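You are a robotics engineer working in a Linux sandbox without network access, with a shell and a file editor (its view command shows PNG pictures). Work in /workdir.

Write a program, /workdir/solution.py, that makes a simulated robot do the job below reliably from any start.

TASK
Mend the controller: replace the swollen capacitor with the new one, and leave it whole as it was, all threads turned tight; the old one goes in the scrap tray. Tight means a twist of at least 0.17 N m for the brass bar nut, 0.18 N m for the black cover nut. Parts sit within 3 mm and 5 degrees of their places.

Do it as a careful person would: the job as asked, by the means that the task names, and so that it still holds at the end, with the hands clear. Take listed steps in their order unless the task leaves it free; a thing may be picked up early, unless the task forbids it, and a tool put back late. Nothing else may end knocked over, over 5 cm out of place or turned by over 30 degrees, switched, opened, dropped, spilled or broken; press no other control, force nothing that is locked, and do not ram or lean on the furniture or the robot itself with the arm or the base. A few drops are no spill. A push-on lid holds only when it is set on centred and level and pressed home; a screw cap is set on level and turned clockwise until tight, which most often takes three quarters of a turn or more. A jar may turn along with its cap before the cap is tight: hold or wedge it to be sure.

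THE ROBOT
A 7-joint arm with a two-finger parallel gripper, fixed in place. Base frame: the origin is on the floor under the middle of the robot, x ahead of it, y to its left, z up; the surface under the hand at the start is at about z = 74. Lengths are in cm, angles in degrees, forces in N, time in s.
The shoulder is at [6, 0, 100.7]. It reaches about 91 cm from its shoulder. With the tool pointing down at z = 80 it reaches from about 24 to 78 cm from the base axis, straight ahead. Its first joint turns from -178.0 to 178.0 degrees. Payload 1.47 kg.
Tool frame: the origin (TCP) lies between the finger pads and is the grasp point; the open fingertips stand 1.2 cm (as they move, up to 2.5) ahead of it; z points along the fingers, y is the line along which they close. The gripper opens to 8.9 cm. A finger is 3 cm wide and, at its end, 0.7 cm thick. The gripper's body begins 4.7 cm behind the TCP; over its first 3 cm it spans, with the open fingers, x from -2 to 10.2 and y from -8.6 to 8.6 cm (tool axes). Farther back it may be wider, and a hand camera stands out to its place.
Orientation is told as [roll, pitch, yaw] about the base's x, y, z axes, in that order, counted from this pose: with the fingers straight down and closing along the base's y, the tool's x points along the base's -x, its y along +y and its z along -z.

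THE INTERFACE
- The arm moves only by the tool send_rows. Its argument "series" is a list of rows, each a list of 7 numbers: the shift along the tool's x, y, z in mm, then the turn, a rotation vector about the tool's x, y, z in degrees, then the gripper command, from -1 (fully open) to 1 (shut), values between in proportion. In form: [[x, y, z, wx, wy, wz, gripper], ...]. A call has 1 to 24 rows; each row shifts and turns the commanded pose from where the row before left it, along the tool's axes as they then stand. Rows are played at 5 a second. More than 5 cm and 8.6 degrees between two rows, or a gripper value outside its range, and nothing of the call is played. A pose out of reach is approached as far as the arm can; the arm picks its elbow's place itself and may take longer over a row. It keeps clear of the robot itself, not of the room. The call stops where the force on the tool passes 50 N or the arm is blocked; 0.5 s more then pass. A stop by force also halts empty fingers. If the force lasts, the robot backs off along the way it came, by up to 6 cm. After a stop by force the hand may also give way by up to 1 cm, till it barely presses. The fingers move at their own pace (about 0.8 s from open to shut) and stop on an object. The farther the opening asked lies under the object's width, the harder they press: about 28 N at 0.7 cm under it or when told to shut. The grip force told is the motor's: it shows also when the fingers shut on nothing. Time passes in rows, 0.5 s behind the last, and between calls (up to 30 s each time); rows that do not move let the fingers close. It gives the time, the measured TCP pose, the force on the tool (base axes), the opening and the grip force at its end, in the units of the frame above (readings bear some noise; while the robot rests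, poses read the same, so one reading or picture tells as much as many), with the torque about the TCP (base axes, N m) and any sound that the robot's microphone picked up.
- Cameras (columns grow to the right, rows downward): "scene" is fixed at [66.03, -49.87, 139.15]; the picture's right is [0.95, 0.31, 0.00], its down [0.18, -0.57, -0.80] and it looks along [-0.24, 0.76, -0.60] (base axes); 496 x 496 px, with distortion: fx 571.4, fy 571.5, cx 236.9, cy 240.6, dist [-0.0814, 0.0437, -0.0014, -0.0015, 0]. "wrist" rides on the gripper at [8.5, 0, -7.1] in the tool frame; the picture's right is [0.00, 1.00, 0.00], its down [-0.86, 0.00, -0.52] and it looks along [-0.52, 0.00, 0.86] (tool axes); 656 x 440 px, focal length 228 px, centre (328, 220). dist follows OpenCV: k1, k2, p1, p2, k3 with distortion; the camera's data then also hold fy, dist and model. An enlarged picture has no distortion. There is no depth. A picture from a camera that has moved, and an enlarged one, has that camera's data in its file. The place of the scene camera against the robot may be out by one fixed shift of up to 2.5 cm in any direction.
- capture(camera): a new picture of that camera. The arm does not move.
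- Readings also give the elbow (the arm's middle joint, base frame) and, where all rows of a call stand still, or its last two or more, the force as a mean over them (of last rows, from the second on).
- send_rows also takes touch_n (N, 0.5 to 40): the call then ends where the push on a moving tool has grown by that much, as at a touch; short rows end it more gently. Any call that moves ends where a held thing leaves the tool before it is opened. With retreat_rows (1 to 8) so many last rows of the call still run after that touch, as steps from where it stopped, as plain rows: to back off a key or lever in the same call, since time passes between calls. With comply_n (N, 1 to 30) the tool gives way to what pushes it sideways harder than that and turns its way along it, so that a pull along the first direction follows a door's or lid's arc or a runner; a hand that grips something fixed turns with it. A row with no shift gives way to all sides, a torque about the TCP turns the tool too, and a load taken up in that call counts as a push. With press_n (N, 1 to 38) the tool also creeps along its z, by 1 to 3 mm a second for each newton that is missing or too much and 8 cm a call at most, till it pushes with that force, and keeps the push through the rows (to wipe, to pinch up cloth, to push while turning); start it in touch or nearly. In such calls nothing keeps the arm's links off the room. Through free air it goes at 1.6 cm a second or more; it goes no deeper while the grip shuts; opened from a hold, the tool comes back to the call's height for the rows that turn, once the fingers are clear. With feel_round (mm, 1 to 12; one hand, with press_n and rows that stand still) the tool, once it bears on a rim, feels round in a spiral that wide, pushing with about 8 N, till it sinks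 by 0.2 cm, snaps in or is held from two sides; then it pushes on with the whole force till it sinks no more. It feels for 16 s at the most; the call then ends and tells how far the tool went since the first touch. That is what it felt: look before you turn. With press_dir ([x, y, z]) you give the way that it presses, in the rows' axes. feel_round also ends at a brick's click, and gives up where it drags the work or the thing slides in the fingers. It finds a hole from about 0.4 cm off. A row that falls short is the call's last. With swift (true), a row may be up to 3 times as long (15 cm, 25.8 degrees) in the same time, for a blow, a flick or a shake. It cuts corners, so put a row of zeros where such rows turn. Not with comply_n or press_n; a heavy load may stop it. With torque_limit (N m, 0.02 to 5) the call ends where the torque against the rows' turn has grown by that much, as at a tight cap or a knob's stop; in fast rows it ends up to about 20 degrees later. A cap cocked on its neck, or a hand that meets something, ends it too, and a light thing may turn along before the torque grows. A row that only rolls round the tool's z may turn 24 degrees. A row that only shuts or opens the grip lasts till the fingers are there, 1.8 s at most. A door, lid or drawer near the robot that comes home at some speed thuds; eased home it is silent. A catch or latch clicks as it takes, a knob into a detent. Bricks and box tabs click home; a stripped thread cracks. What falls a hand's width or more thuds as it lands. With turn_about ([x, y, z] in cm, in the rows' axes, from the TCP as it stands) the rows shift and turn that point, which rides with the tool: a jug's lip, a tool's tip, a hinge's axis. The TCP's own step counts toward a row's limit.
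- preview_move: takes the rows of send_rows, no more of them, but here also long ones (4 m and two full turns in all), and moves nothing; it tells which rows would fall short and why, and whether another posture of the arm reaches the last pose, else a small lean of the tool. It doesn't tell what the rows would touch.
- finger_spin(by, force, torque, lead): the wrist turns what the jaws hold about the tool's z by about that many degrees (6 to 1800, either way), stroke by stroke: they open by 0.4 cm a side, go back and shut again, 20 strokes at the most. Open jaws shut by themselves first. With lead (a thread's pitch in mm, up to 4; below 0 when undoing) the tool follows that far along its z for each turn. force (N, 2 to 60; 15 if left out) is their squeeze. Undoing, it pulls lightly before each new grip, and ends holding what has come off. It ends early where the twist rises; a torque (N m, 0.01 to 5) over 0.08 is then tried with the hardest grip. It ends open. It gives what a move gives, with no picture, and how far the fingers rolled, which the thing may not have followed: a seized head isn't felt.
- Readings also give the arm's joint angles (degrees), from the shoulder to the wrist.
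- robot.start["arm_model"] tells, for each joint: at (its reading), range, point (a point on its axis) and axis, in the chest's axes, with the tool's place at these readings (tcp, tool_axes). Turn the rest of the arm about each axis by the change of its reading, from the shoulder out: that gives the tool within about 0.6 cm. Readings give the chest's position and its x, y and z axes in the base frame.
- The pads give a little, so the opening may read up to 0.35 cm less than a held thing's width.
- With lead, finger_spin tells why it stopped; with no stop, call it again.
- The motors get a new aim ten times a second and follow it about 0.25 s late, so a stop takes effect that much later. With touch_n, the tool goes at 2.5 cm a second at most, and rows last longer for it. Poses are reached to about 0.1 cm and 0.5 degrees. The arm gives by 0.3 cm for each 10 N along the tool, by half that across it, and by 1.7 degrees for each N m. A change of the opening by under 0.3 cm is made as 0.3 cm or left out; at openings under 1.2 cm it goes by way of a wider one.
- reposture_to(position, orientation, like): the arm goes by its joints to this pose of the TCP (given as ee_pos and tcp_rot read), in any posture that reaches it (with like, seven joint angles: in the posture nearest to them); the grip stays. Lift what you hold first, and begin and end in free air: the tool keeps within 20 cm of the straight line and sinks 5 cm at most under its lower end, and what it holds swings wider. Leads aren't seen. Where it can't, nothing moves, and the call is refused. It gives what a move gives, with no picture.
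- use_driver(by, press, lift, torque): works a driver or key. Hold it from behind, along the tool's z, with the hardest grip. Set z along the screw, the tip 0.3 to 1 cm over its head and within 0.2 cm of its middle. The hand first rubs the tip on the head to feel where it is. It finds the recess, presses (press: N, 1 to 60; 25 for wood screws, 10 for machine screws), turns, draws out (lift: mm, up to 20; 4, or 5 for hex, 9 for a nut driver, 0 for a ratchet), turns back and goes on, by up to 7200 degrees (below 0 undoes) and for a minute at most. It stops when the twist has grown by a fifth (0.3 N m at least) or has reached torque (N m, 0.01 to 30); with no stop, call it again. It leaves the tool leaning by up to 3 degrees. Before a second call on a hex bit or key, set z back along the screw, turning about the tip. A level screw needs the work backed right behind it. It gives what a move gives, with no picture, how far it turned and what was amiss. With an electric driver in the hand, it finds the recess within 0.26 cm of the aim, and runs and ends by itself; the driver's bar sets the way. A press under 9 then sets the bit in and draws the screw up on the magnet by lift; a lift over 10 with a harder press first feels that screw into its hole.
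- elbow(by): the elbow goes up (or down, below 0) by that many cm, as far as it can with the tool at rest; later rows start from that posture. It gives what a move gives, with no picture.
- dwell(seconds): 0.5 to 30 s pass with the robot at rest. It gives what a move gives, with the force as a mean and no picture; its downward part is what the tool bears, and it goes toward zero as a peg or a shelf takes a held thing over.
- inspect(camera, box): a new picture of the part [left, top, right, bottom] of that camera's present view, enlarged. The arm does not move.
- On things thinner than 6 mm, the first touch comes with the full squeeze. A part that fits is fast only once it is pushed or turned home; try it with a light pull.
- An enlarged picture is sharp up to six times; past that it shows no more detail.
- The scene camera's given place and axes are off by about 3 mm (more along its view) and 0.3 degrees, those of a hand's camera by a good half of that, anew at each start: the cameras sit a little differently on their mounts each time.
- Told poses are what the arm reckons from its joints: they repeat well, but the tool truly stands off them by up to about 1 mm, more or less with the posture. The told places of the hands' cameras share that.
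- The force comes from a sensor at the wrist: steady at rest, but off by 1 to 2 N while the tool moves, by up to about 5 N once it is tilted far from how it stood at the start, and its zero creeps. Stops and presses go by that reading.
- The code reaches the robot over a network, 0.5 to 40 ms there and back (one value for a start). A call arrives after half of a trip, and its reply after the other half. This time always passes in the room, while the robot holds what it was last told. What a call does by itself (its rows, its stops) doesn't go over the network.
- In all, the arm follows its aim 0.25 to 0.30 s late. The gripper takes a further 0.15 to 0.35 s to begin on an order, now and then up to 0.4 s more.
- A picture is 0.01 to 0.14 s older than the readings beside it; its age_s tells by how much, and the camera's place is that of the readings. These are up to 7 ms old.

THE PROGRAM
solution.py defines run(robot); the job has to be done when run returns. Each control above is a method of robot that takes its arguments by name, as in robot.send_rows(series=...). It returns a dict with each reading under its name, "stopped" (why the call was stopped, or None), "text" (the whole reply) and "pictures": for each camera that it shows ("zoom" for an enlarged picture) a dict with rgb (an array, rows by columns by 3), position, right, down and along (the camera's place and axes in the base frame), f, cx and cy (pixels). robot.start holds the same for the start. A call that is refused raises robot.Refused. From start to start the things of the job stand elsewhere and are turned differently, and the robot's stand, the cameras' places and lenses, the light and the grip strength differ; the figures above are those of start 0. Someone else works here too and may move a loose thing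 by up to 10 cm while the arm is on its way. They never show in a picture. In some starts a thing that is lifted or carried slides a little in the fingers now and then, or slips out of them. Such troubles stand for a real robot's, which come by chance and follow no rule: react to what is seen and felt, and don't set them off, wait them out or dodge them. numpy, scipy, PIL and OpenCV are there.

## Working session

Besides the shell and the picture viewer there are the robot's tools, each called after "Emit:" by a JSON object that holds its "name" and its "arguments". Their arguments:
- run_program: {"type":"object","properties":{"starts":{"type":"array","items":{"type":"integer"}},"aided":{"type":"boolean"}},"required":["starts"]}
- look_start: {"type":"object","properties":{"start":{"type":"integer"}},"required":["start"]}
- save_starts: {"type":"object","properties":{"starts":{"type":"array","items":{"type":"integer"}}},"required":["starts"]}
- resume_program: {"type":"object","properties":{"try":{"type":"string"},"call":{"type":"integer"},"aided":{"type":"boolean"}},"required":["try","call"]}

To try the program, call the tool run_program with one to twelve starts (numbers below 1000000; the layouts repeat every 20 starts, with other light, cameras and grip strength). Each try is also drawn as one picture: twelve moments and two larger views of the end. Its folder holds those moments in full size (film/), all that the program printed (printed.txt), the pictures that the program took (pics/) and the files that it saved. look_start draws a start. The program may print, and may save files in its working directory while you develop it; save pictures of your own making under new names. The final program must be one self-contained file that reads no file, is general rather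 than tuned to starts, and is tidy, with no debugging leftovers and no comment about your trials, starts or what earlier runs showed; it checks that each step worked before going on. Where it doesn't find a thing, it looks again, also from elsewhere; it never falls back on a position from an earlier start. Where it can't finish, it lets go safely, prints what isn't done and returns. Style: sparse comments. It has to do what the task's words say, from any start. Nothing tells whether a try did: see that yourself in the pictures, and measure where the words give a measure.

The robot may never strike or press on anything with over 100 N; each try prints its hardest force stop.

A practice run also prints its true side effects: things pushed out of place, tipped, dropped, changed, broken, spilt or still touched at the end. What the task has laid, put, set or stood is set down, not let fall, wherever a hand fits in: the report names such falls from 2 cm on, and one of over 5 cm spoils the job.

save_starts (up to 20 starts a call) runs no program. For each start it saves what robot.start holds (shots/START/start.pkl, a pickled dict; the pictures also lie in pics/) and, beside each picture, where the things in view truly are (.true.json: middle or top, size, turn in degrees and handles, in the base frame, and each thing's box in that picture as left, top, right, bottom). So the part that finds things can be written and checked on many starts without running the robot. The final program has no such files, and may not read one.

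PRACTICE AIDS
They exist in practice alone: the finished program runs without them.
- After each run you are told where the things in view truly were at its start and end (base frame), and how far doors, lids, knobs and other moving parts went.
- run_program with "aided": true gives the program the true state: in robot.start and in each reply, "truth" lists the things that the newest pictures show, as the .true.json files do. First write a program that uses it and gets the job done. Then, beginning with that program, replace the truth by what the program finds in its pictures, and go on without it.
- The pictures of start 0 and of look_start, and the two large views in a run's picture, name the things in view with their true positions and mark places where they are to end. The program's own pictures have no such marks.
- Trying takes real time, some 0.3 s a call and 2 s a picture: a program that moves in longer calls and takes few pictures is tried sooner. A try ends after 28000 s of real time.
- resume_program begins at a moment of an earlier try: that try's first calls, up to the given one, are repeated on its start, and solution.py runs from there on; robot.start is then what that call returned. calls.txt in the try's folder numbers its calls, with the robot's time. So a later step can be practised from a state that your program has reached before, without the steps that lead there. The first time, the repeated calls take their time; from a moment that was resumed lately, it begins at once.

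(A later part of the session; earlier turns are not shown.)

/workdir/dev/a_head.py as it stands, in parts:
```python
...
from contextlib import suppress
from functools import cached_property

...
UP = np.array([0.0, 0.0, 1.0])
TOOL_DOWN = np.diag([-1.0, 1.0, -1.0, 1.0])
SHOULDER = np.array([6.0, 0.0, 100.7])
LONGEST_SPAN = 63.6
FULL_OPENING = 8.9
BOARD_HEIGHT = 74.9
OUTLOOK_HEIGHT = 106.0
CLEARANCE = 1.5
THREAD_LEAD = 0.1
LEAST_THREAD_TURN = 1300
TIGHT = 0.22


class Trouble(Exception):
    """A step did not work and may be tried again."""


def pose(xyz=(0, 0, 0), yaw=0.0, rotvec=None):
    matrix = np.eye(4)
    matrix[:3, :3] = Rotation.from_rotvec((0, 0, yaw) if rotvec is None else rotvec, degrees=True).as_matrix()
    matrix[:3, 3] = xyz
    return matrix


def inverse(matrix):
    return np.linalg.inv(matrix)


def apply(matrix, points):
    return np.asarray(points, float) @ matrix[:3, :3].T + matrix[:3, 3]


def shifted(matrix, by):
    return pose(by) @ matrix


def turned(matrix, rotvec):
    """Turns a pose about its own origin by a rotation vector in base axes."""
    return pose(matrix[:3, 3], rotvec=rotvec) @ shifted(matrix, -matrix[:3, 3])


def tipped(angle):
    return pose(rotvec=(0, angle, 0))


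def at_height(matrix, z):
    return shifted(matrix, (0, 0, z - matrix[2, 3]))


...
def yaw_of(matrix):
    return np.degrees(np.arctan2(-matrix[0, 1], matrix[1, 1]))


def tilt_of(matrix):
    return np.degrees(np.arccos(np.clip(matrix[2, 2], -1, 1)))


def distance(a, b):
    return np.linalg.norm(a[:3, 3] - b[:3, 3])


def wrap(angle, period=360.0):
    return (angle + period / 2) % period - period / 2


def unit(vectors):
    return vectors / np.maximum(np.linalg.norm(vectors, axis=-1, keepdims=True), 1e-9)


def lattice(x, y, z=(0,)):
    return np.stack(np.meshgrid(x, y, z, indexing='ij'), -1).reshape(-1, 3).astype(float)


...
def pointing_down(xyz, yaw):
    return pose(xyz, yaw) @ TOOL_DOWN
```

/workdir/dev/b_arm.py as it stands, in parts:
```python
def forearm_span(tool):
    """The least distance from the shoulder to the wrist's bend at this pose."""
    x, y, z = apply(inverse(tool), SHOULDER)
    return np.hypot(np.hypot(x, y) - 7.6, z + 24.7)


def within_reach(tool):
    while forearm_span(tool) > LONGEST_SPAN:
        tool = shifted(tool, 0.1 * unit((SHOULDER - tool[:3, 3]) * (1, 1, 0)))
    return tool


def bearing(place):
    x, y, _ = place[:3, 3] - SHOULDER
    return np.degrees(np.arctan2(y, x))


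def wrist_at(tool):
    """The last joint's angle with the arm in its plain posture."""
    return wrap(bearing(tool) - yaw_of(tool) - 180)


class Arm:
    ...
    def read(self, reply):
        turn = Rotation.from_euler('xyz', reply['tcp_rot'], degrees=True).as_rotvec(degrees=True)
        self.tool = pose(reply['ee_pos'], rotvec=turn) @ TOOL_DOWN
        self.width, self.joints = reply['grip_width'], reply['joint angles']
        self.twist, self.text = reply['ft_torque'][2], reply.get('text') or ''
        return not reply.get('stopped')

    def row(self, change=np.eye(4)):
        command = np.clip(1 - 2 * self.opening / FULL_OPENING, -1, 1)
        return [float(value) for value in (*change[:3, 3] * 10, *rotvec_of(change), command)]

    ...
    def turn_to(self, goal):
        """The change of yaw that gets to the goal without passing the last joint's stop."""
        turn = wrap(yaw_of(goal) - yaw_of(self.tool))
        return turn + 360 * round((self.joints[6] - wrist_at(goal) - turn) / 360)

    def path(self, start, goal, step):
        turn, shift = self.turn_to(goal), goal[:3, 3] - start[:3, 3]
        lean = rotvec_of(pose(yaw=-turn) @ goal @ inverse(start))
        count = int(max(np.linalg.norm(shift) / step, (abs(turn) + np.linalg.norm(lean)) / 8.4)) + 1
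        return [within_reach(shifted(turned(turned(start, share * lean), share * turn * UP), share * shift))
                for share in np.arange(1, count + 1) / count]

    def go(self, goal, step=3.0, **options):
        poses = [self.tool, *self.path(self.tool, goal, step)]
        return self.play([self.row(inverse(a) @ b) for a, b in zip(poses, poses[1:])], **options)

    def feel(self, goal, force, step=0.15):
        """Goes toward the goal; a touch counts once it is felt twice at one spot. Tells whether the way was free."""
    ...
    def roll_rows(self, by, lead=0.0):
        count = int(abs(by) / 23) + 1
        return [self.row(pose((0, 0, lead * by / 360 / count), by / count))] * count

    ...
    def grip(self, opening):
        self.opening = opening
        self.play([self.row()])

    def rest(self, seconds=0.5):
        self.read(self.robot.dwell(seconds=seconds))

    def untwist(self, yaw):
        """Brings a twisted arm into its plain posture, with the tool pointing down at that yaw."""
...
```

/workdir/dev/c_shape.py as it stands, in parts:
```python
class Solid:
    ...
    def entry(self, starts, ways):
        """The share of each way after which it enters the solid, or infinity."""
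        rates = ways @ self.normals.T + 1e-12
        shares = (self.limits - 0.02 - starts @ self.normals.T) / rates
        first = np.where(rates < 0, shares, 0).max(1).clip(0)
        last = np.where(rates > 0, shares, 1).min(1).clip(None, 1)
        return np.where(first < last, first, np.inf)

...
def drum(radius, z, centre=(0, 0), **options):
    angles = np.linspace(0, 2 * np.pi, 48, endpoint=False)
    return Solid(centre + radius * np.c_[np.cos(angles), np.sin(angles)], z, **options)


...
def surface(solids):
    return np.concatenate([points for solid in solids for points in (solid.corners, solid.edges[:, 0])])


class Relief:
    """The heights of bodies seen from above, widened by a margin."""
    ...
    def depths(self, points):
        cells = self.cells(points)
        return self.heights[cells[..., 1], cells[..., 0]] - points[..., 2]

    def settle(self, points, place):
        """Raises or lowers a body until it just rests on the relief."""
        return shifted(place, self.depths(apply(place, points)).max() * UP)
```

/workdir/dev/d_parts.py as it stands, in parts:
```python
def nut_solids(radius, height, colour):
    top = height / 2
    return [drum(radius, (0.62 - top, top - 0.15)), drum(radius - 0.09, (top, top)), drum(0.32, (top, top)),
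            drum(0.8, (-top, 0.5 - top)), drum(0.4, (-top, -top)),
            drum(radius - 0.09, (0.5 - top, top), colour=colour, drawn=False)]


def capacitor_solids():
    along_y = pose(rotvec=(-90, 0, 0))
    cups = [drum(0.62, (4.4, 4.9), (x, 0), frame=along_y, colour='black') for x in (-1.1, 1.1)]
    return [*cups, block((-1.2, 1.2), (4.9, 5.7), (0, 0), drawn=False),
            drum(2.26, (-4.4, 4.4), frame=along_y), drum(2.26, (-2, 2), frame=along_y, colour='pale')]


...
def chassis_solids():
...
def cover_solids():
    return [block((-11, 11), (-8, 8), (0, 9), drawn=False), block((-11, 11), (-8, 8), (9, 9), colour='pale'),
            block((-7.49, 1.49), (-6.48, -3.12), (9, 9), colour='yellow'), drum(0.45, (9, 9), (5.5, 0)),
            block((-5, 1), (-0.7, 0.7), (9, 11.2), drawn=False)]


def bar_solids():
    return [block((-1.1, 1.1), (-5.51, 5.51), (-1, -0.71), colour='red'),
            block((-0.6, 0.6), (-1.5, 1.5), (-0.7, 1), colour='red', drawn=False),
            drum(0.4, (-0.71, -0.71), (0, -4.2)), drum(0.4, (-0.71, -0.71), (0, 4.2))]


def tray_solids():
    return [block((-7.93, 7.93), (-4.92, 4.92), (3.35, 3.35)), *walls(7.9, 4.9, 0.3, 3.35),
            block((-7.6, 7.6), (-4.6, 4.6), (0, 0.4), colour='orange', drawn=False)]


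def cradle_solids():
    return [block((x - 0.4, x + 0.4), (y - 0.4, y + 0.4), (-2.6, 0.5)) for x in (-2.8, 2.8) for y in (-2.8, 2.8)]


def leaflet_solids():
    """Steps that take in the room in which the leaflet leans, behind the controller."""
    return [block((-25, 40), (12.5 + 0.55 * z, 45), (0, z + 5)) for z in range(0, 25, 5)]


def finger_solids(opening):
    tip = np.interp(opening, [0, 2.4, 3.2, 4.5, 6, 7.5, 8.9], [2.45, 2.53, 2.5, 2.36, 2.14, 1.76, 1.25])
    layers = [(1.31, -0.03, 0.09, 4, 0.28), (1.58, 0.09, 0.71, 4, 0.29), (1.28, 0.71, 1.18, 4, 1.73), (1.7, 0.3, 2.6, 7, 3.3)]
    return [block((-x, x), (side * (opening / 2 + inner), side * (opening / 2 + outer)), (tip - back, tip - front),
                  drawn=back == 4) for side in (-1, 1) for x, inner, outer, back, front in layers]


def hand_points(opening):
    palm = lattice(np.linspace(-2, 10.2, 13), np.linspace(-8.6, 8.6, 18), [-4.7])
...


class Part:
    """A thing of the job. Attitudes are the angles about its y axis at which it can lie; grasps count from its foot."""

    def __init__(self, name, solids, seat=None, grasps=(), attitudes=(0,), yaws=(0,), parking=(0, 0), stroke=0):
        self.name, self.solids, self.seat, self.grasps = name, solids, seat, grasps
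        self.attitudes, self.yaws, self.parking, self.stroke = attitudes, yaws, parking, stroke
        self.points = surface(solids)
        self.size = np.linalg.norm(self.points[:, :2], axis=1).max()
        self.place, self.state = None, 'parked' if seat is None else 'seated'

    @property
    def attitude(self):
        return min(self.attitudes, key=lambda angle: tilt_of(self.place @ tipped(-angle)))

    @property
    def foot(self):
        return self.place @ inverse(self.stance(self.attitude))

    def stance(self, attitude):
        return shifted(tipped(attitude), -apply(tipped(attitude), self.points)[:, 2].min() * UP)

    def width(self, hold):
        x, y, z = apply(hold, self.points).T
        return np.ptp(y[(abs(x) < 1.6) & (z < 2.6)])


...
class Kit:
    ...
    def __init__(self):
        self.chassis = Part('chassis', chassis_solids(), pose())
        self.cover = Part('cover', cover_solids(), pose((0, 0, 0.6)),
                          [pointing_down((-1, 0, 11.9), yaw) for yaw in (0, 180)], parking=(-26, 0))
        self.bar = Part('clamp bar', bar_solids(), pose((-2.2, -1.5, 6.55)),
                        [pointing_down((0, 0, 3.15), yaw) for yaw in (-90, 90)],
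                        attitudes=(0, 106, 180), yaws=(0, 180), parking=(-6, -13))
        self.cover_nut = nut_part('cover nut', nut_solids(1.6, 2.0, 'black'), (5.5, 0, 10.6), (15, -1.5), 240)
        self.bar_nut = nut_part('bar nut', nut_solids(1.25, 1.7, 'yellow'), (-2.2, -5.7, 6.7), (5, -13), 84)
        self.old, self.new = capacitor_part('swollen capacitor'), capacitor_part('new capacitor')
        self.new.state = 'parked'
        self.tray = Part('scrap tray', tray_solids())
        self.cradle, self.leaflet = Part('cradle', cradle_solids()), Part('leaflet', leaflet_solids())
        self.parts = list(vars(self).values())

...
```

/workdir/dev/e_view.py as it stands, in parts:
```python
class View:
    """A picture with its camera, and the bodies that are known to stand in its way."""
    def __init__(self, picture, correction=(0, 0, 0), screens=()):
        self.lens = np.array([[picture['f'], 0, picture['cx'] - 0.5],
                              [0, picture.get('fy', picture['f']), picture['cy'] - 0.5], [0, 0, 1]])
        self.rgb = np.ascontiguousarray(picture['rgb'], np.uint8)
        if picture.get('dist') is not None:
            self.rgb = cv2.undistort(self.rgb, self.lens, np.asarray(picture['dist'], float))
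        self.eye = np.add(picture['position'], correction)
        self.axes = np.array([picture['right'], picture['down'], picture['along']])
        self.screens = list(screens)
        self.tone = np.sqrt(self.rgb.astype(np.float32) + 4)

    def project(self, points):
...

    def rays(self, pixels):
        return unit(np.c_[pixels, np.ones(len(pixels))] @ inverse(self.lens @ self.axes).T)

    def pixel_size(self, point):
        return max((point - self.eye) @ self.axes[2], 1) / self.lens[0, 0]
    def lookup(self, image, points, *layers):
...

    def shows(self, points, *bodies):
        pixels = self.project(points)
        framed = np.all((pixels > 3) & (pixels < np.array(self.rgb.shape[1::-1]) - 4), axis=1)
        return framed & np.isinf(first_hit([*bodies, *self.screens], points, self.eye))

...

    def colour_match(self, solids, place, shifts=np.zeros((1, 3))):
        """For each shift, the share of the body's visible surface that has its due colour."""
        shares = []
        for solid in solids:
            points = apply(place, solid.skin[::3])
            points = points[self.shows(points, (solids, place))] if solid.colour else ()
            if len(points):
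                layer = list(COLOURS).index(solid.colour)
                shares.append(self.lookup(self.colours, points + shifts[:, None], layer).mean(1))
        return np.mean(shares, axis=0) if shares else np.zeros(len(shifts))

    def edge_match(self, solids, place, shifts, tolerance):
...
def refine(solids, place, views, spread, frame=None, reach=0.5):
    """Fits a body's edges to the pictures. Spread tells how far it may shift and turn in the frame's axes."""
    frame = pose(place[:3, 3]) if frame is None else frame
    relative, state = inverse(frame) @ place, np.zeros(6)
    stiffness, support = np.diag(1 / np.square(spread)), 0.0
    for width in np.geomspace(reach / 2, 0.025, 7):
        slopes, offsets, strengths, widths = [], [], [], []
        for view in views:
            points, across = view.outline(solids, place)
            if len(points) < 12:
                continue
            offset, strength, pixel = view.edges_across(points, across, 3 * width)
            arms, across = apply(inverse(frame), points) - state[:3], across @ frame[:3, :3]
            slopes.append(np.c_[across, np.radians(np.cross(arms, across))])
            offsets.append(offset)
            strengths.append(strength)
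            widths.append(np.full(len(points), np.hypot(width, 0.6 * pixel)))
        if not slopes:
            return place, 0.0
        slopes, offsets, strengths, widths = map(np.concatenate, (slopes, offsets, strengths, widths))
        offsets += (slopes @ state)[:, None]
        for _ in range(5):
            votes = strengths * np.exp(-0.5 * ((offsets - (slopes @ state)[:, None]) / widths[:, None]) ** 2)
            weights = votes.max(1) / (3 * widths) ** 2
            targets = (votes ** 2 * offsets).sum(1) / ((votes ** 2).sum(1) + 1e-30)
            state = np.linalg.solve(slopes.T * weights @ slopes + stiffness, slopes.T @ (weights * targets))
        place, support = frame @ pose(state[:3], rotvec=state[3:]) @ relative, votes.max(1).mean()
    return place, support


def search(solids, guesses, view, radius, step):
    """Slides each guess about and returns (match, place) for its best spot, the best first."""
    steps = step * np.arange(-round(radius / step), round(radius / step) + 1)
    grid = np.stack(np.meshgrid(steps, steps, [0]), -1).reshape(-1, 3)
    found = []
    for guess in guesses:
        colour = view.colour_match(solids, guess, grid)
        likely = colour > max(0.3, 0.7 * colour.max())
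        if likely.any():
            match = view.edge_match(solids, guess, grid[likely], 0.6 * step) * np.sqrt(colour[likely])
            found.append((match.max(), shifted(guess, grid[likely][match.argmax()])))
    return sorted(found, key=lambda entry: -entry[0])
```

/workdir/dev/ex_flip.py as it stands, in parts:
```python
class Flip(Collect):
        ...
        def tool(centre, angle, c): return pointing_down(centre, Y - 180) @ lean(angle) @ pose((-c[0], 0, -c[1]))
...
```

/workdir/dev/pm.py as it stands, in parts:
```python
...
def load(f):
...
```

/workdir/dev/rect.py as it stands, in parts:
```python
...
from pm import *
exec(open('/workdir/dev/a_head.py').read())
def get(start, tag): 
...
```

```bash
cd /workdir; sed -i 's/pointing_down((-1, 0, 11.9), yaw)/pointing_down((-0.7, 0, 11.9), yaw)/' dev/d_parts.py
python - <<'E'
p='/workdir/dev/a_head.py'; s=open(p).read()
s=s.replace("from functools import cached_property","from functools import cached_property, partial")
s=s.replace("TIGHT = 0.22\n",'''TIGHT = 0.22
GOOD_MATCH = 0.35

# Ranges of hue, saturation and brightness.
COLOURS = {
    'yellow': ((30, 64), (0.42, 1), (0.1, 1)),
    'red': ((340, 368), (0.45, 1), (0.1, 1)),
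    'orange': ((2, 24), (0.55, 1), (0.15, 1)),
    'black': ((0, 360), (0, 0.3), (0, 0.42)),
    'pale': ((0, 360), (0, 0.24), (0.25, 1)),
    'blue': ((195, 230), (0.2, 0.65), (0.15, 1)),
}
''')
open(p,'w').write(s)
p='/workdir/dev/e_view.py'; s=open(p).read()
s=s[:s.index('def search(')]
s=s.replace('''    def rays(self, pixels):
        return unit(np.c_[pixels, np.ones(len(pixels))] @ inverse(self.lens @ self.axes).T)

''','')
s=s.replace('''    def colour_match(self, solids, place, shifts=np.zeros((1, 3))):''','''    def coloured(self, colour, points):
        return self.lookup(self.colours, points, list(COLOURS).index(colour))

    def patches(self, colour, radius, height, relief):
        """The spots on the relief over which a patch of that colour and size stands out, the clearest first."""
        line = steps(95, 0.5)
        ground = lattice(line, line)
        ground[:, 2] = relief.depths(ground)
        points = ground + height * UP
        mask = (self.frames(points) & self.coloured(colour, points)).reshape(len(line), -1).astype(np.float32)
        contrast = ndimage.gaussian_filter(mask, radius) - ndimage.gaussian_filter(mask, 3 * radius)
        peaks = np.flatnonzero((contrast == ndimage.maximum_filter(contrast, 7)) & (contrast > 0.08))
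        peaks = peaks[self.shows(points[peaks])]
        return ground[peaks[np.argsort(-contrast.flat[peaks])]]

    def colour_match(self, solids, place, shifts):''')
s=s.replace('''                layer = list(COLOURS).index(solid.colour)
                shares.append(self.lookup(self.colours, points + shifts[:, None], layer).mean(1))
''','''                shares.append(self.coloured(solid.colour, points + shifts[:, None]).mean(1))
''')
s=s.replace('''    def shows(self, points, *bodies):
        pixels = self.project(points)
        framed = np.all((pixels > 3) & (pixels < np.array(self.rgb.shape[1::-1]) - 4), axis=1)
        return framed & np.isinf(''','''    def frames(self, points):
        pixels = self.project(points)
        return np.all((pixels > 3) & (pixels < self.size - 4), axis=1)

    def shows(self, points, *bodies):
        return self.frames(points) & np.isinf(''')
s=s.replace("        self.screens = list(screens)\n","        self.size, self.screens = np.array(self.rgb.shape[1::-1]), screens\n")
s+='''def search(solids, guesses, views, radius, step, heights=(0,)):
    """Slides each guess about and returns (match, place) for its best spot, the best first."""
    shifts, found = lattice(steps(radius, step), steps(radius, step), heights), []
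    for guess in guesses:
        colour = np.mean([view.colour_match(solids, guess, shifts) for view in views], axis=0)
        likely = np.argsort(-colour)[:min(1500, np.sum(colour >= 0.7 * colour.max()))]
        match = np.sqrt(colour[likely]) * (colour.max() > 0.2 and np.mean(
            [view.edge_match(solids, guess, shifts[likely], 0.6 * step) for view in views], axis=0))
        found.append((match.max(), shifted(guess, shifts[likely[match.argmax()]])))
    return sorted(found, key=lambda entry: -entry[0])
'''
open(p,'w').write(s)
E
cat > dev/f_hand.py <<'E'


class Hand(Arm):
    """Moves about the kit and carries its parts. The hold is the load's pose in the tool's frame."""

    def __init__(self, robot, kit):
        super().__init__(robot)
        self.kit, self.load, self.hold, self.held_width = kit, None, None, 0.0

    def play(self, rows, **options):
        played, part = super().play(rows, **options), self.load
        if part and ('left the tool' in self.text or self.width < self.held_width - 0.6):
            self.release('astray')
            part.place = self.kit.relief(part).settle(part.points, part.place)
            raise Trouble(f'the {part.name} slipped out')
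        return played

    def glide(self, goal, force=10):
        if not self.feel(goal, force, step=1.0):
            raise Trouble('the hand met something')

    def travel(self, goal, opening=FULL_OPENING):
        """Goes to the goal, or as near above it as is clear, passing just over the things on the way."""
        opening = 0.0 if self.load else opening
        points = np.vstack([hand_points(self.width),
                            apply(self.hold, self.load.points) if self.load else hand_points(opening)])
        relief = self.kit.relief(self.load, margin=1)
        floors = [relief.settle(points, tool)[2, 3] + CLEARANCE for tool in (self.tool, *self.path(goal, 1.0))]
        end = max(floors[-1], goal[2, 3])
        cruise = max(*floors, end, min(self.tool[2, 3], BOARD_HEIGHT + 17))
        if self.tool[2, 3] < max(floors) - 0.3:
            self.glide(at_height(self.tool, max(floors)))
        if not self.go(at_height(goal, cruise)):
            raise Trouble('the arm was stopped on its way')
        if opening != self.opening:
            self.grip(opening)
        if end < cruise - 0.3:
            self.glide(at_height(goal, end))

    def strains(self, tools, part, opening):
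        """How awkward each pose is, by crowding, reach, the last joint's stop, lean and the turn to get there."""
        relief, points = self.kit.relief(part), hand_points(opening)
        return np.array([relief.depths(apply(tool, points)).clip(0, 1).sum()
                         + 200 * max(0, forearm_span(tool) - LONGEST_SPAN) + max(0, abs(wrist_at(tool)) - 145) ** 2
                         + tilt_of(tool @ TOOL_DOWN) + abs(self.turn_to(tool)) / 200 for tool in tools])

    def best_grasp(self, part, targets):
        grasps = [part.foot @ grasp for grasp in part.grasps]
        holds = [inverse(grasp) @ part.place for grasp in grasps]
        opening = part.width(holds[0]) + 1.6
        there = self.strains([target @ inverse(hold) for hold in holds for target in targets], part, opening)
        return grasps[np.argmin(self.strains(grasps, part, opening) + there.reshape(len(holds), -1).min(1))]

    def best_target(self, targets):
        tools = [target @ inverse(self.hold) for target in targets]
        return targets[self.strains(tools, self.load, self.width + 1.6).argmin()]

    def take(self, part, grasp):
        hold = inverse(grasp) @ part.place
        width = part.width(hold)
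        if distance(grasp, within_reach(grasp)) > 0.25:
            raise Trouble(f'the {part.name} is out of reach')
        self.travel(grasp, width + 1.1)
        self.glide(grasp, 6)
        self.grip(0)
        if not 0.7 * width < self.width < width + 0.4:
            self.grip(width + 1.1)
            raise Trouble(f'the fingers missed the {part.name}')
        self.load, self.hold, self.held_width = part, hold, self.width

    def lower(self, target):
        """Brings the load straight down on the target and tells whether it came to bear."""
        goal = target @ inverse(self.hold)
        self.go(at_height(goal, self.tool[2, 3]))
        return not (self.feel(shifted(goal, 0.6 * UP), 5, step=0.25) and self.feel(shifted(goal, -0.8 * UP), 3))

    def release(self, state):
        part, self.load = self.load, None
        part.place, part.state = self.tool @ self.hold, state
        self.grip(self.held_width + 1)

    def regrip(self, goal):
        self.opening = self.held_width + 0.7
        self.play([self.row(), *self.roll_rows(-self.turn_to(goal))])
        if distance(self.tool, goal) > 0.08:
            self.go(goal, touch_n=6)
        self.grip(0)

    def tug(self):
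        """Tells whether the load comes away under a light pull."""
        start = self.tool
        self.feel(shifted(start, 0.9 * UP), 4, step=0.1)
        if self.tool[2, 3] > start[2, 3] + 0.7:
            return True
        self.go(start)
        return False
E
cat > dev/g_eye.py <<'E'


class Eye:
    """Finds the parts in the pictures."""

    def __init__(self, robot, hand, kit):
        self.robot, self.hand, self.kit = robot, hand, kit
        self.camera, self.camera_tool = View(robot.capture(camera='wrist')['pictures']['wrist']), hand.tool
        self.mount_error, self.overviews = np.zeros(3), []

    def look(self, part=None, around=None, margin=1.5):
        """A picture from the wrist, enlarged around some points, in which other things may hide the part."""
        hand, size = self.hand, self.camera.size
        hand.rest()
        if around is None:
            picture = self.robot.capture(camera='wrist')['pictures']['wrist']
        else:
            points = (around[:, None] + lattice((-margin, margin), (-margin, margin))).reshape(-1, 3)
            pixels = self.camera.project(apply(self.camera_tool @ inverse(hand.tool), points)).clip(0, size)
            half = size / 2 * max(1 / 6, *np.ptp(pixels, axis=0) / size)
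            centre = np.clip((pixels.min(0) + pixels.max(0)) / 2, half, size - half)
            box = [int(round(value)) for value in (*centre - half, *centre + half)]
            picture = self.robot.inspect(camera='wrist', box=box)['pictures']['zoom']
        screens = [*self.kit.bodies(part, hand.load), (finger_solids(hand.width), hand.tool)]
        if hand.load not in (None, part):
            screens.append((hand.load.solids, hand.tool @ hand.hold))
        return View(picture, hand.tool[:3, :3] @ self.mount_error, screens)

    def view_of(self, part, height, beyond=0.0, side=0, margin=1.5):
        points = apply(part.place, part.points)
        over = pointing_down((*part.place[:2, 3], points[:, 2].max() + height), self.kit.heading(part) + side)
        self.hand.travel(over @ pose((-beyond, 0, 0)))
        return self.look(part, points, margin)

    def calibrate(self):
        """Finds how the camera sits on its mount from the outline of the fingers against the cover."""
        hand = self.hand
        hand.travel(self.kit.cover.place @ pointing_down((-6, 0, 17.5), 0), 4.5)
        view = self.look(around=apply(hand.tool, lattice((-2, 2), (-3, 3), (-1, 2.5))), margin=0.5)
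        view.screens = ()
        seen, support = refine(finger_solids(hand.width), hand.tool, [view], [0.3] * 3 + [0.01] * 3, hand.tool, 0.6)
        if support < 0.25:
            raise Trouble('the fingers did not show against the cover')
        self.mount_error = self.mount_error + (inverse(seen) @ hand.tool)[:3, 3]

    def locate(self, part):
        if part.state == 'seated' and part is not self.kit.controller:
            self.locate(self.kit.controller)
        if part.state == 'astray' or not self.spot(part):
            self.seek(part, part.place)

    def spot(self, part):
        """Looks for the part where it should be and notes its exact place."""
        views = [self.view_of(part, 4 + 0.55 * part.size, beyond=6 if self.hand.load else 0)]
        guesses = [turned(part.place, yaw * UP) for yaw in (0, -3, 3, -6, 6)]
        _, place = search(part.solids, guesses, views, 1.5, 0.14 + 0.012 * part.size)[0]
        place, _ = refine(part.solids, place, views, [1, 1, 0.001, 0.001, 0.001, 3], reach=0.3)
        return self.accept(part, [place], views)

    def accept(self, part, places, views):
        match, place = search(part.solids, places, views, 0, 0.15)[0]
        if match > GOOD_MATCH:
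            self.kit.note(part, place)
        return match > GOOD_MATCH

    def seek(self, part, near):
        """Searches the bench for the part, from over a likely place and then from farther to both sides."""
        last = part.place
        for swing in 0, 25, -25, 50, -50:
            station = pose(SHOULDER, swing) @ shifted(at_height(near, OUTLOOK_HEIGHT), -SHOULDER)
            self.hand.travel(pointing_down(station[:3, 3], bearing(station) - 90))
            for guess in self.candidates(part, self.look(part))[:3]:
                if self.examine(part, guess):
                    return
                part.place = last
        raise Trouble(f'the {part.name} was not found')

    def candidates(self, part, view):
        """Places where the picture may show the part, the likeliest first."""
        mark = [solid for solid in part.solids if solid.colour][-1]
        centre, radius = mark.corners.mean(0), np.sqrt(np.ptp(mark.corners[:, :2], axis=0).prod()) / 2
        spots = view.patches(mark.colour, radius, apply(part.stance(0), centre)[2], self.kit.relief(part))
        found = []
        for spot in spots[:8]:
            guesses = [shifted(guess, (spot - apply(guess, centre)) * (1, 1, 0))
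                       for attitude in part.attitudes[:2] for guess in part.all_round(spot, attitude)]
            found.append(search(part.solids, guesses, [view], 2.5, part.coarse_step)[0])
        return [place for match, place in sorted(found, key=lambda entry: -entry[0]) if match > 0.2]

    def examine(self, part, guess):
        """Looks at a spot from three sides and fits the part there at any height and in any attitude."""
        part.place, height = guess, 6 + part.size
        sides = [(3 - 0.7 * height, 0), (6, 0), (3 - 0.7 * height, 180)]
        views = [self.view_of(part, height, beyond, side, margin=3) for beyond, side in sides]
        views = [view for view in views if view.shows(apply(guess, part.points)).mean() > 0.3] or views
        spot, step = np.array([*guess[:2, 3], BOARD_HEIGHT]), part.coarse_step
        heights = np.arange(-1, self.kit.relief(part, margin=3).depths(spot) + 1, step)
        rough = [place for attitude in part.attitudes
                 for _, place in search(part.solids, part.all_round(spot, attitude), views, 2, step, heights)[:2]]
        places = [refine(part.solids, place, views, [1, 1, 1, 15, 15, 15], reach=2 * step)[0] for place in rough]
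        return self.accept(part, places, views)

    def check_hold(self):
        """Measures how the load has slid and tilted in the fingers."""
        hand, part = self.hand, self.hand.load
        views = [self.look(part, apply(hand.tool @ hand.hold, part.points), 0.7)]
        pads, spread = hand.tool @ pose((0, 0, 1.8)), [0.1 if part.stroke else 0.2, 0.03, 0.4, 0.3, 3, 0.5]
        fits = [refine(part.solids, hand.tool @ shifted(hand.hold, slide * UP), views, spread, pads, 0.4)
                for slide in (0, 0.4, 0.8)]
        place, support = max(fits, key=lambda fit: fit[1])
        if support > GOOD_MATCH:
            hand.hold = inverse(hand.tool) @ place

    def stud_seat(self, nut):
        """The nut's seat, centred on the stud's tip as seen from straight above."""
        kit, seat = self.kit, self.kit.seat(nut)
        self.hand.travel(seat @ pointing_down((8.5, 0, 6), 0))
        view = self.look(kit.chassis, seat[None, :3, 3])
        place, support = refine([drum(0.29, (-0.3, -0.3))], seat, [view], [0.3] * 2 + [0.001] * 4, reach=0.2)
        return place if support > GOOD_MATCH else seat
E
cat > dev/h_job.py <<'E'


class Job:
    """The steps of the repair. Each of them can start again from whatever a failed try has left."""

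    def __init__(self, robot):
        self.robot, self.kit = robot, Kit()
        self.hand = Hand(robot, self.kit)
        self.eye = Eye(robot, self.hand, self.kit)
        self.overviews = []

    def steps(self):
        kit = self.kit
        in_the_way = [kit.cover_nut, kit.cover, kit.bar_nut, kit.bar]
        return [('finding the things', self.survey),
                *[(f'taking off the {part.name}', partial(self.put_aside, part)) for part in in_the_way],
                (f'scrapping the {kit.old.name}', self.scrap),
                *[(f'fitting the {part.name}', partial(self.fit, part)) for part in (kit.new, *in_the_way[::-1])]]

    def attempt(self, name, step):
        for _ in range(5):
            try:
                step()
                return True
            except (Trouble, self.robot.Refused) as trouble:
                print(f'While {name}: {trouble}.')
                self.empty_hand()
        return False

    def empty_hand(self):
        hand = self.hand
        with suppress(Trouble, self.robot.Refused):
            if hand.load and hand.load.state == 'held':
                self.set_down(self.parking_places(hand.load), 0.8)
                hand.release('astray')
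        with suppress(Trouble, self.robot.Refused):
            if hand.load:
                hand.feel(at_height(hand.tool, BOARD_HEIGHT), 4, step=0.3)
                hand.release('seated' if hand.load.state == 'seated' else 'astray')

    def withdraw(self):
        with suppress(Trouble, self.robot.Refused):
            self.hand.glide(at_height(self.hand.tool, OUTLOOK_HEIGHT))

    def survey(self):
        hand, eye, kit = self.hand, self.eye, self.kit
        hand.go(at_height(hand.tool, max(hand.tool[2, 3], OUTLOOK_HEIGHT + 6)))
        hand.untwist(bearing(hand.tool) - 180)
        for part in kit.parts:
            part.place = None
        hints = eye.candidates(kit.cover, View(self.robot.capture(camera='scene')['pictures']['scene']))
        eye.seek(kit.cover, hints[0] if hints else pose(SHOULDER + (45, 0, 0)))
        kit.leaflet.place = kit.chassis.place
        eye.calibrate()
        self.overviews = []
        for x in -24, 12:
            hand.travel(at_height(kit.chassis.place @ pointing_down((x, -8, 0), 0), OUTLOOK_HEIGHT))
            self.overviews.append(eye.look())
        outlook = hand.tool
        eye.seek(kit.tray, outlook)
        eye.seek(kit.new, outlook)
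        kit.cradle.place = kit.new.place

    def parking_places(self, part):
        """Bare spots of the board for the part, the handiest first, each with the turns that it may have there."""
        relief, ranked = self.kit.relief(part, margin=1), []
        for offset in lattice(steps(24, 2), steps(24, 2)):
            for turn in 0, 90:
                foot = self.kit.chassis.place @ shifted(part.parking, offset) @ pose(yaw=turn)
                floor = apply(foot, part.points[::4] * (1, 1, 0))
                bare = np.any([view.frames(floor) & view.coloured('blue', floor) for view in self.overviews], axis=0)
                cost = np.linalg.norm(offset) + turn / 30 + 100 * (relief.depths(floor).max() > 0.2) - 40 * bare.mean()
                ranked.append((cost, foot))
        return [part.lying(foot) for _, foot in sorted(ranked, key=lambda entry: entry[0])[:4]]

    def pick(self, part, targets):
        if part.stroke and part.state == 'seated':
            self.undo(part)
        else:
            self.hand.take(part, self.hand.best_grasp(part, targets))
        part.state = 'held'

    def set_down(self, places, tolerance):
        """Tries one place after the other until the load comes to bear at its due height."""
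        hand = self.hand
        for targets in places:
            target = hand.best_target(targets)
            hand.travel(target @ inverse(hand.hold))
            self.eye.check_hold()
            if hand.lower(target):
                self.eye.check_hold()
                if abs((hand.tool @ hand.hold)[2, 3] - target[2, 3]) < tolerance:
                    return
        raise Trouble(f'the {hand.load.name} did not go down to its place')

    def carry(self, part, places, state):
        self.pick(part, places[0])
        self.set_down(places, 0.4 if state == 'seated' else 0.8)
        self.hand.release(state)

    def put_aside(self, part):
        self.eye.locate(part)
        self.set_upright(part)
        self.carry(part, self.parking_places(part), 'parked')
        self.check_parked(part)

    def check_parked(self, part):
        self.eye.locate(part)
        if part.attitude:
            part.state = 'astray'
            raise Trouble(f'the {part.name} has tipped over')

    def scrap(self):
        old, tray = self.kit.old, self.kit.tray

        def places():
            return [[tray.place @ pose((0, y, 0.4), yaw) @ old.stance(old.attitude) for yaw in (-90, 90)]
                    for y in (0, 0.5, -0.5)]

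        self.eye.locate(old)
        self.pick(old, places()[0])
        self.eye.locate(tray)
        self.set_down(places(), 0.8)
        self.hand.release('parked')
        self.eye.locate(old)
        if np.any(abs(apply(inverse(tray.place), old.place[:3, 3]) - (0, 0, 2.7)) > (4, 3, 1)):
            raise Trouble(f'the {old.name} is not in the tray')

    def fit(self, part):
        eye, kit = self.eye, self.kit
        if part.state != 'parked':
            self.put_aside(part)
        eye.locate(kit.controller)
        seat = eye.stud_seat(part) if part.stroke else kit.seat(part)
        self.check_parked(part)
        if part.stroke:
            self.screw_on(part, seat)
            eye.locate(kit.controller)
            seat = kit.seat(part)
        else:
            self.carry(part, [[seat @ pose(nudge, yaw) for yaw in part.yaws] for nudge in NUDGES], 'seated')
        part.place = seat
        if not eye.spot(part) or distance(part.place, seat) > 0.35:
            part.state = 'seated' if part.stroke else 'astray'
            raise Trouble(f'the {part.name} does not sit in its place')

    def stroke_start(self, nut, place, sense):
        """The grasp from which a stroke begins; the sense is 1 for tightening and -1 for undoing."""
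        grasp = place @ inverse(nut.stance(0)) @ nut.grasps[0]
        return pointing_down(grasp[:3, 3], yaw_of(self.kit.chassis.place) - 90 + sense * nut.stroke / 2)

    def undo(self, nut):
        hand, start = self.hand, self.stroke_start(nut, nut.place, -1)
        hand.take(nut, start)
        for turn in range(nut.stroke, MOST_THREAD_TURN, nut.stroke):
            hand.roll(-nut.stroke, THREAD_LEAD)
            if not nut.stroke < turn < LEAST_THREAD_TURN and hand.tug():
                return
            hand.regrip(shifted(start, min(THREAD_LEAD * turn / 360, THREAD_LENGTH) * UP))
        raise Trouble(f'the {nut.name} does not come off')

    def screw_on(self, nut, seat):
        hand, mouth = self.hand, shifted(seat, THREAD_LENGTH * UP)
        start, idle = self.stroke_start(nut, mouth, 1), hand.twist
        self.pick(nut, [turned(mouth, yaw * UP) for yaw in nut.yaws])
        twists = []
        for turn in range(self.start_thread(nut, mouth, start), MOST_THREAD_TURN, nut.stroke):
            hand.regrip(shifted(start, -min(THREAD_LEAD * turn / 360, THREAD_LENGTH) * UP))
            early = turn < LEAST_THREAD_TURN
            for piece in [nut.stroke] if early else [12] * (nut.stroke // 12):
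                hand.roll(piece, THREAD_LEAD)
                twists.append(hand.twist - idle)
                if early and twists[-1] > TIGHT:
                    raise Trouble(f'the {nut.name} binds before it is down')
                if sum(twist > TIGHT for twist in twists[-6:]) >= 3:
                    hand.release('seated')
                    return
        raise Trouble(f'the {nut.name} does not get tight')

    def start_thread(self, nut, mouth, start):
        """Sets the nut on the stud and turns it under a light push until it withstands a pull. Returns the turn."""
        hand, strokes = self.hand, 400 // nut.stroke + 1
        for nudge in NUDGES:
            self.set_down([[pose(apply(mouth, nudge), yaw_of(start @ hand.hold))]], 1.0)
            for stroke in range(strokes):
                if stroke:
                    hand.regrip(shifted(start, mouth[:3, :3] @ nudge))
                hand.roll(nut.stroke, press_n=4)
            if not hand.tug():
                nut.state = 'seated'
                return strokes * nut.stroke
        raise Trouble(f'the {nut.name} does not catch its thread')

    def set_upright(self, part):
        for _ in range(6):
            if not part.attitude:
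                return
            part.state = 'astray'
            if part.stroke:
                self.turn_nut_over(part)
            elif self.kit.relief(part, margin=1).depths(apply(part.foot, part.points * (1, 1, 0))).max() > 0.3:
                self.carry(part, self.parking_places(part), 'astray')
            elif part is self.kit.bar:
                self.push_bar_over(part)
            else:
                self.roll_capacitor(part)
            self.eye.locate(part)
        raise Trouble(f'the {part.name} does not come upright')

    def tip(self, part, grasp, foot, attitude):
        self.hand.take(part, grasp)
        part.state = 'held'
        self.set_down([[foot @ part.stance(attitude)]], 0.8)
        self.hand.release('astray')

    def turn_nut_over(self, nut):
        """Gives the nut a quarter turn on top of the cover, where the leaning hand has room."""
        stage, attitude = self.kit.cover.place @ pose((3.5, -4.3, 9)), nut.attitude
        foot = pose(nut.foot[:3, 3], yaw_of(stage if attitude == 180 else nut.foot))
        if distance(foot, stage) > 2 or abs(wrap(yaw_of(foot) - yaw_of(stage))) > 20:
            self.carry(nut, [nut.lying(stage) if attitude == 180 else [stage @ nut.stance(90)]], 'astray')
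            return
        # The head is held where the corners of the fingers clear the ground at both leans.
        head, leans = (0, 0, 0.25), np.radians([60, -30])
        heights = [apply(nut.stance(angle), head)[2] for angle in (attitude, attitude - 90)]
        downward = np.c_[-np.sin(leans), np.cos(leans)]
        x, z = np.linalg.solve(downward, abs(downward) @ (1.5, 2.5) + 0.1 - heights)
        nut.place = foot @ nut.stance(attitude)
        grasp = pointing_down(apply(nut.place, head), yaw_of(foot)) @ tipped(60) @ pose((-x, 0, -z))
        self.tip(nut, grasp, stage, attitude - 90)

    def push_bar_over(self, bar):
        """Sweeps the open fingers across the bar, one on each side of its knob."""
        hand = self.hand
        starts = [bar.foot @ pointing_down((3.2, 0, 3.7), yaw) for yaw in (0, 180)]
        start = starts[hand.strains(starts, bar, 5).argmin()]
        hand.travel(start, 5)
        hand.glide(start, 6)
        hand.feel(shifted(start, -4.5 * bar.foot[:3, 0]), 8, step=0.3)

    def roll_capacitor(self, capacitor):
        roll = 30 * np.sign(capacitor.attitude)
        grasps = [capacitor.foot @ capacitor_grasp(roll / 2, yaw) for yaw in (90, -90)]
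        grasp = grasps[self.hand.strains(grasps, capacitor, 6).argmin()]
        self.tip(capacitor, grasp, capacitor.foot, capacitor.attitude - roll)


def run(robot):
    job = Job(robot)
    remaining = job.steps()
    while remaining and job.attempt(*remaining[0]):
        remaining.pop(0)
    job.withdraw()
    print(f'Not done: {", ".join(name for name, _ in remaining)}.' if remaining else 'The controller is mended.')
E
python - <<'E'
p='/workdir/dev/a_head.py'; s=open(p).read()
s=s.replace("LEAST_THREAD_TURN = 1300\n","THREAD_LENGTH = 0.65\nLEAST_THREAD_TURN = 1300\nMOST_THREAD_TURN = 3600\n")
s=s.replace("GOOD_MATCH = 0.35\n","GOOD_MATCH = 0.35\nNUDGES = 0.2 * np.array([(0, 0, 0), (1, 0, 0), (-1, 0, 0), (0, 1, 0), (0, -1, 0)])\n")
open(p,'w').write(s)
p='/workdir/dev/b_arm.py'; s=open(p).read()
s=s.replace('''    def path(self, start, goal, step):
        turn, shift =''','''    def path(self, goal, step):
        start = self.tool
        turn, shift =''').replace("self.path(self.tool, goal, step)","self.path(goal, step)")
open(p,'w').write('\n\n'+s.lstrip('\n'))
p='/workdir/dev/g_eye.py'; s=open(p).read()
s=s.replace("self.mount_error, self.overviews = np.zeros(3), []","self.mount_error = np.zeros(3)")
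open(p,'w').write(s)
p='/workdir/dev/f_hand.py'; s=open(p).read()
s=s.replace("        grasps = [part.foot @ grasp for grasp in part.grasps]\n","        grasps = [part.foot @ pose(yaw=yaw) @ grasp for yaw in part.yaws for grasp in part.grasps]\n")
s=s.replace("        part.place, part.state = self.tool @ self.hold, state\n","        part.state = state\n        part.put(self.tool @ self.hold)\n")
open(p,'w').write(s)
p='/workdir/dev/d_parts.py'; s=open(p).read()
s=s[:s.index('class Part:')]+'''def capacitor_grasp(lean, yaw):
    return pose((0, -0.55, 2.26)) @ tipped(lean) @ pointing_down((0, 0, 1.2), yaw)


class Part:
    """A thing of the job, which is seated, held, parked or astray.

    It can lie at several attitudes, turned about its y axis. For each, symmetry tells the turn about the vertical
    after which it is the same. Grasps count from its foot, the seat and the parking spot from the chassis.
    """

    def __init__(self, name, solids, seat=None, parking=None, grasps=(), symmetry=None, stroke=0):
        self.name, self.solids, self.seat, self.parking = name, solids, seat, parking
        self.grasps, self.symmetry, self.stroke = grasps, symmetry or {0: 360}, stroke
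        self.attitudes, self.points = list(self.symmetry), surface(solids)
        self.size = np.linalg.norm(self.points[:, :2], axis=1).max()
        self.coarse_step = 0.18 + 0.05 * self.size
        self.place, self.state = None, 'parked' if seat is None else 'seated'

    @property
    def attitude(self):
        return min(self.attitudes, key=lambda angle: tilt_of(self.place @ tipped(-angle)))

    @property
    def yaws(self):
        return range(0, 360, self.symmetry[self.attitude])

    @property
    def foot(self):
        return self.place @ inverse(self.stance(self.attitude))

    def stance(self, attitude):
        return shifted(tipped(attitude), -apply(tipped(attitude), self.points)[:, 2].min() * UP)

    def lying(self, foot):
        return [foot @ pose(yaw=yaw) @ self.stance(self.attitude) for yaw in self.yaws]

    def all_round(self, spot, attitude):
        stance = self.stance(attitude)
        return [pose(spot, yaw) @ stance for yaw in np.arange(0, self.symmetry[attitude], min(20, 70 / self.size))]

    def put(self, place):
        """Notes the place; a part that is nearly level is taken to be level."""
        self.place = place
        if tilt_of(self.foot) < 2 + 25 / self.size ** 0.5 / 3:
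            self.place = pose(place[:3, 3], yaw_of(self.foot)) @ tipped(self.attitude)

    def width(self, hold):
        x, y, z = apply(hold, self.points).T
        return np.ptp(y[(abs(x) < 1.6) & (z < 2.6)])


def nut_part(name, solids, seat, parking, stroke):
    return Part(name, solids, pose(seat), pose(parking), [pointing_down((0, 0, 2.9), yaw) for yaw in (0, 180)],
                {0: 30, 90: 360, 180: 30}, stroke)


def capacitor_part(name):
    grasps = [capacitor_grasp(lean, yaw) for lean in steps(12, 2) for yaw in (90, -90)]
    return Part(name, capacitor_solids(), pose((-4.05, -1.5, 3.2), -90), pose((15, 4, 0)), grasps,
                dict.fromkeys((0, 90, -30, 30, -60, 60), 360))


class Kit:
    """The things of the job and what is known of their places."""

    def __init__(self):
        self.chassis = Part('chassis', chassis_solids(), pose())
        self.cover = Part('cover', cover_solids(), pose((0, 0, 0.6)), pose((-26, 0, 0)),
                          [pointing_down((-0.7, 0, 11.9), yaw) for yaw in (0, 180)])
        self.bar = Part('clamp bar', bar_solids(), pose((-2.2, -1.5, 6.55)), pose((-6, -13, 0), 90),
                        [pointing_down((0, 0, 3.15), 90)], {0: 180, 106: 360, 180: 180})
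        self.cover_nut = nut_part('cover nut', nut_solids(1.6, 2.0, 'black'), (5.5, 0, 10.6), (15, -1.5, 0), 240)
        self.bar_nut = nut_part('bar nut', nut_solids(1.25, 1.7, 'yellow'), (-2.2, -5.7, 6.7), (5, -12.5, 0), 84)
        self.old, self.new = capacitor_part('swollen capacitor'), capacitor_part('new capacitor')
        self.new.state = 'parked'
        self.tray = Part('scrap tray', tray_solids(), symmetry={0: 180})
        self.cradle, self.leaflet = Part('cradle', cradle_solids()), Part('leaflet', leaflet_solids())
        self.parts = list(vars(self).values())

    @property
    def controller(self):
        """The part that shows where the controller stands."""
        return self.cover if self.cover.state == 'seated' else self.chassis

    def heading(self, part):
        """The yaw along the bench."""
        return bearing(part.place) - 90 if self.chassis.place is None else yaw_of(self.chassis.place)

    def seat(self, part):
        return self.chassis.place @ part.seat

    def note(self, part, place):
        part.put(place)
        if part is self.controller:
            chassis = pose((*place[:2, 3], BOARD_HEIGHT), yaw_of(place))
            for other in self.parts:
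                if other.state == 'seated':
                    other.place = chassis @ other.seat

    def bodies(self, *without):
        return [(part.solids, part.place) for part in self.parts if part.place is not None and part not in without]

    def relief(self, *without, margin=0.0):
        return Relief(self.bodies(*without), margin)
'''
s=s.replace("2 + 25 / self.size ** 0.5 / 3","min(7, 35 / self.size)")
open(p,'w').write(s)
E
cat > dev/z_dev.py <<'E'


# ---- development harness ----
import pickle, time, traceback
NAMES = {'cover': 'controller cover', 'chassis': 'controller chassis', 'cover nut': 'black cover nut', 'bar nut': 'brass bar nut',
         'clamp bar': 'red clamp bar', 'swollen capacitor': 'swollen capacitor', 'new capacitor': 'new capacitor', 'scrap tray': 'scrap tray'}
CENTRE = {'cover': (0, 0, 5.6), 'chassis': (0, 0, 5.2), 'scrap tray': (0, 0, 1.7), 'new capacitor': (0, .6, 0), 'swollen capacitor': (0, .6, 0)}
np.set_printoptions(precision=2, suppress=True, linewidth=200)
FAULTS = globals().get('FAULTS', [])


class Spy:
    def __init__(s, robot):
        s.r = robot; s.start = robot.start; s.Refused = robot.Refused; s.T = {}; s.n = 0; s.calls = 0; s.t = 0; s.job = None
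        s.f = open('log.txt', 'w'); s.note(robot.start); s.hook = None; s.last = robot.start

    def note(s, rep):
        s.t = rep.get('time_s', s.t)
        for t in rep.get('truth', []):
            if 'centre' in t: s.T[t['name']] = t

    def log(s, *a):
        print(f'{s.t:6.0f} c{s.calls} p{s.n}', *a, file=s.f, flush=True)

    def __getattr__(s, name):
        def call(**kw):
            if s.hook and name == 'send_rows':
                rep = s.hook(kw)
                if rep: return rep
            rep = getattr(s.r, name)(**kw); s.calls += 1; s.note(rep)
            if 'ee_pos' in rep: s.last = rep
            if name in ('capture', 'inspect'):
                pic = dict(list(rep['pictures'].values())[0] if name == 'capture' else rep['pictures']['zoom'])
                pic['png'] = cv2.imencode('.png', pic.pop('rgb')[:, :, ::-1])[1]; s.n += 1
                j = s.job
                if j: pic.update(tool=j.hand.tool, width=j.hand.width, mount=j.eye.mount_error, load=j.hand.load and j.hand.load.name, hold=j.hand.hold,
                                 parts={p.name: (p.place, p.state) for p in j.kit.parts})
                pickle.dump(dict(pic, known=dict(s.T), truth=rep.get('truth'), calls=s.calls), open(f'{s.n:03d}.pkl', 'wb'))
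            elif rep.get('stopped') and not ('touch_n' in kw and 'touch' in str(rep['stopped'])): s.log('STOP', rep['stopped'], rep['force'])
            if 'heard' in rep.get('text', ''): s.log('SOUND', [l for l in rep['text'].split('\n') if 'heard' in l])
            return rep
        return call

    def error(s, part, place):
        t = s.T.get(NAMES.get(part.name)); k = s.job.kit.chassis.place
        k = np.eye(4) if k is None else k
        c = apply(place, CENTRE.get(part.name, (0, 0, 0)))
        out = f'at {apply(inverse(k), c)} yaw {wrap(yaw_of(place) - yaw_of(k)):.1f} tilt {tilt_of(place):.0f}'
        if t: out += f' | err {(c - t["centre"]) @ k[:3, :3]} dyaw {wrap(yaw_of(place) - t["yaw"], 90):.1f} ttilt {t["tilt"]}'
        return out


def trace(cls, name, text):
    inner = getattr(cls, name)
    def wrapped(self, *a, **k):
        t = time.process_time(); r = inner(self, *a, **k)
        SPY.log(name, text(self, r, *a), f'[{time.process_time() - t:.0f}s]' if time.process_time() - t > 3 else '')
        return r
    setattr(cls, name, wrapped)


def kit_tool(h, tool):
    k = h.kit.chassis.place
    return f'{apply(inverse(k), tool[:3, 3])} yaw {wrap(yaw_of(tool) - yaw_of(k)):.0f} tilt {tilt_of(tool @ TOOL_DOWN):.0f}'

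_refine = refine
SUPPORTS = []
def refine(*a, **k):
    r = _refine(*a, **k); SUPPORTS.append(r[1]); return r

trace(Eye, 'accept', lambda s, r, part, places, views: f'{part.name} {r} {np.array([m for m, _ in search(part.solids, places, views, 0, .15)])} att {part.attitude} {SPY.error(part, part.place)}')
trace(Eye, 'candidates', lambda s, r, part, view: f'{part.name} {[p[:3, 3].round(1).tolist() for p in r]}')
trace(Eye, 'examine', lambda s, r, part, guess: f'{part.name} {r}')
trace(Eye, 'calibrate', lambda s, r: f'{s.mount_error} {SUPPORTS[-1]:.2f}')
trace(Eye, 'check_hold', lambda s, r: f'{s.hand.load.name} {max(SUPPORTS[-3:]):.2f} hold {s.hand.hold[:3, 3]} {SPY.error(s.hand.load, s.hand.tool @ s.hand.hold)}')
trace(Eye, 'stud_seat', lambda s, r, nut: f'{SUPPORTS[-1]:.2f} moved {(inverse(s.kit.seat(nut)) @ r)[:3, 3]}')
trace(Hand, 'take', lambda s, r, part, g: f'{part.name} w {s.width} {kit_tool(s, g)} off {(inverse(g) @ s.tool)[:3, 3]}')
trace(Hand, 'lower', lambda s, r, target: f'{r} {(inverse(target) @ s.tool @ s.hold)[:3, 3]} F {SPY.last["force"]} {kit_tool(s, s.tool)}')
trace(Job, 'attempt', lambda s, r, name, step: f'=========== {name} {r}')
_roll, _tug = Hand.roll, Hand.tug
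def roll(self, by, lead=0.0, **o):
    r = _roll(self, by, lead, **o); print(f'{by:.0f}:{self.twist:.2f}', end=' ', file=SPY.f); return r
def tug(self):
    r = _tug(self); print('TUG', r, end='\n' if r else ' ', file=SPY.f); return r
Hand.roll, Hand.tug = roll, tug
_init = Job.__init__
def init(self, robot):
    _init(self, robot); SPY.job = self
Job.__init__ = init
_tinit = Trouble.__init__
def tinit(self, *a):
    _tinit(self, *a); SPY.log('TROUBLE', *a, '<', ' '.join(f.name for f in traceback.extract_stack()[-8:-1] if f.name != 'wrapped'))
Trouble.__init__ = tinit
_run = run


def run(robot):
    global SPY
    SPY = Spy(robot)
    if 'prepare' in globals(): prepare()
    _run(SPY)
    print('time', SPY.t, 'calls', SPY.calls, 'cpu', round(time.process_time()))
E
cat > dev/mk.sh <<'E'
#!/bin/bash
# mk.sh            -> clean program; mk.sh dev [extra] -> with harness
cd /workdir
cat dev/[a-h]_*.py > dev/clean.py
if [ "$1" = dev ]; then cat dev/clean.py dev/z_dev.py $2 > solution.py; elif [ "$1" = final ]; then cp dev/clean.py solution.py; fi
python -m py_compile dev/clean.py solution.py; wc -l dev/clean.py
E
chmod +x dev/mk.sh; ls dev/[a-h]_*.py; dev/mk.sh dev
```

```text
dev/a_head.py
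dev/b_arm.py
dev/c_shape.py
dev/d_parts.py
dev/e_view.py
dev/f_hand.py
dev/g_eye.py
dev/h_job.py
1096 dev/clean.py
```

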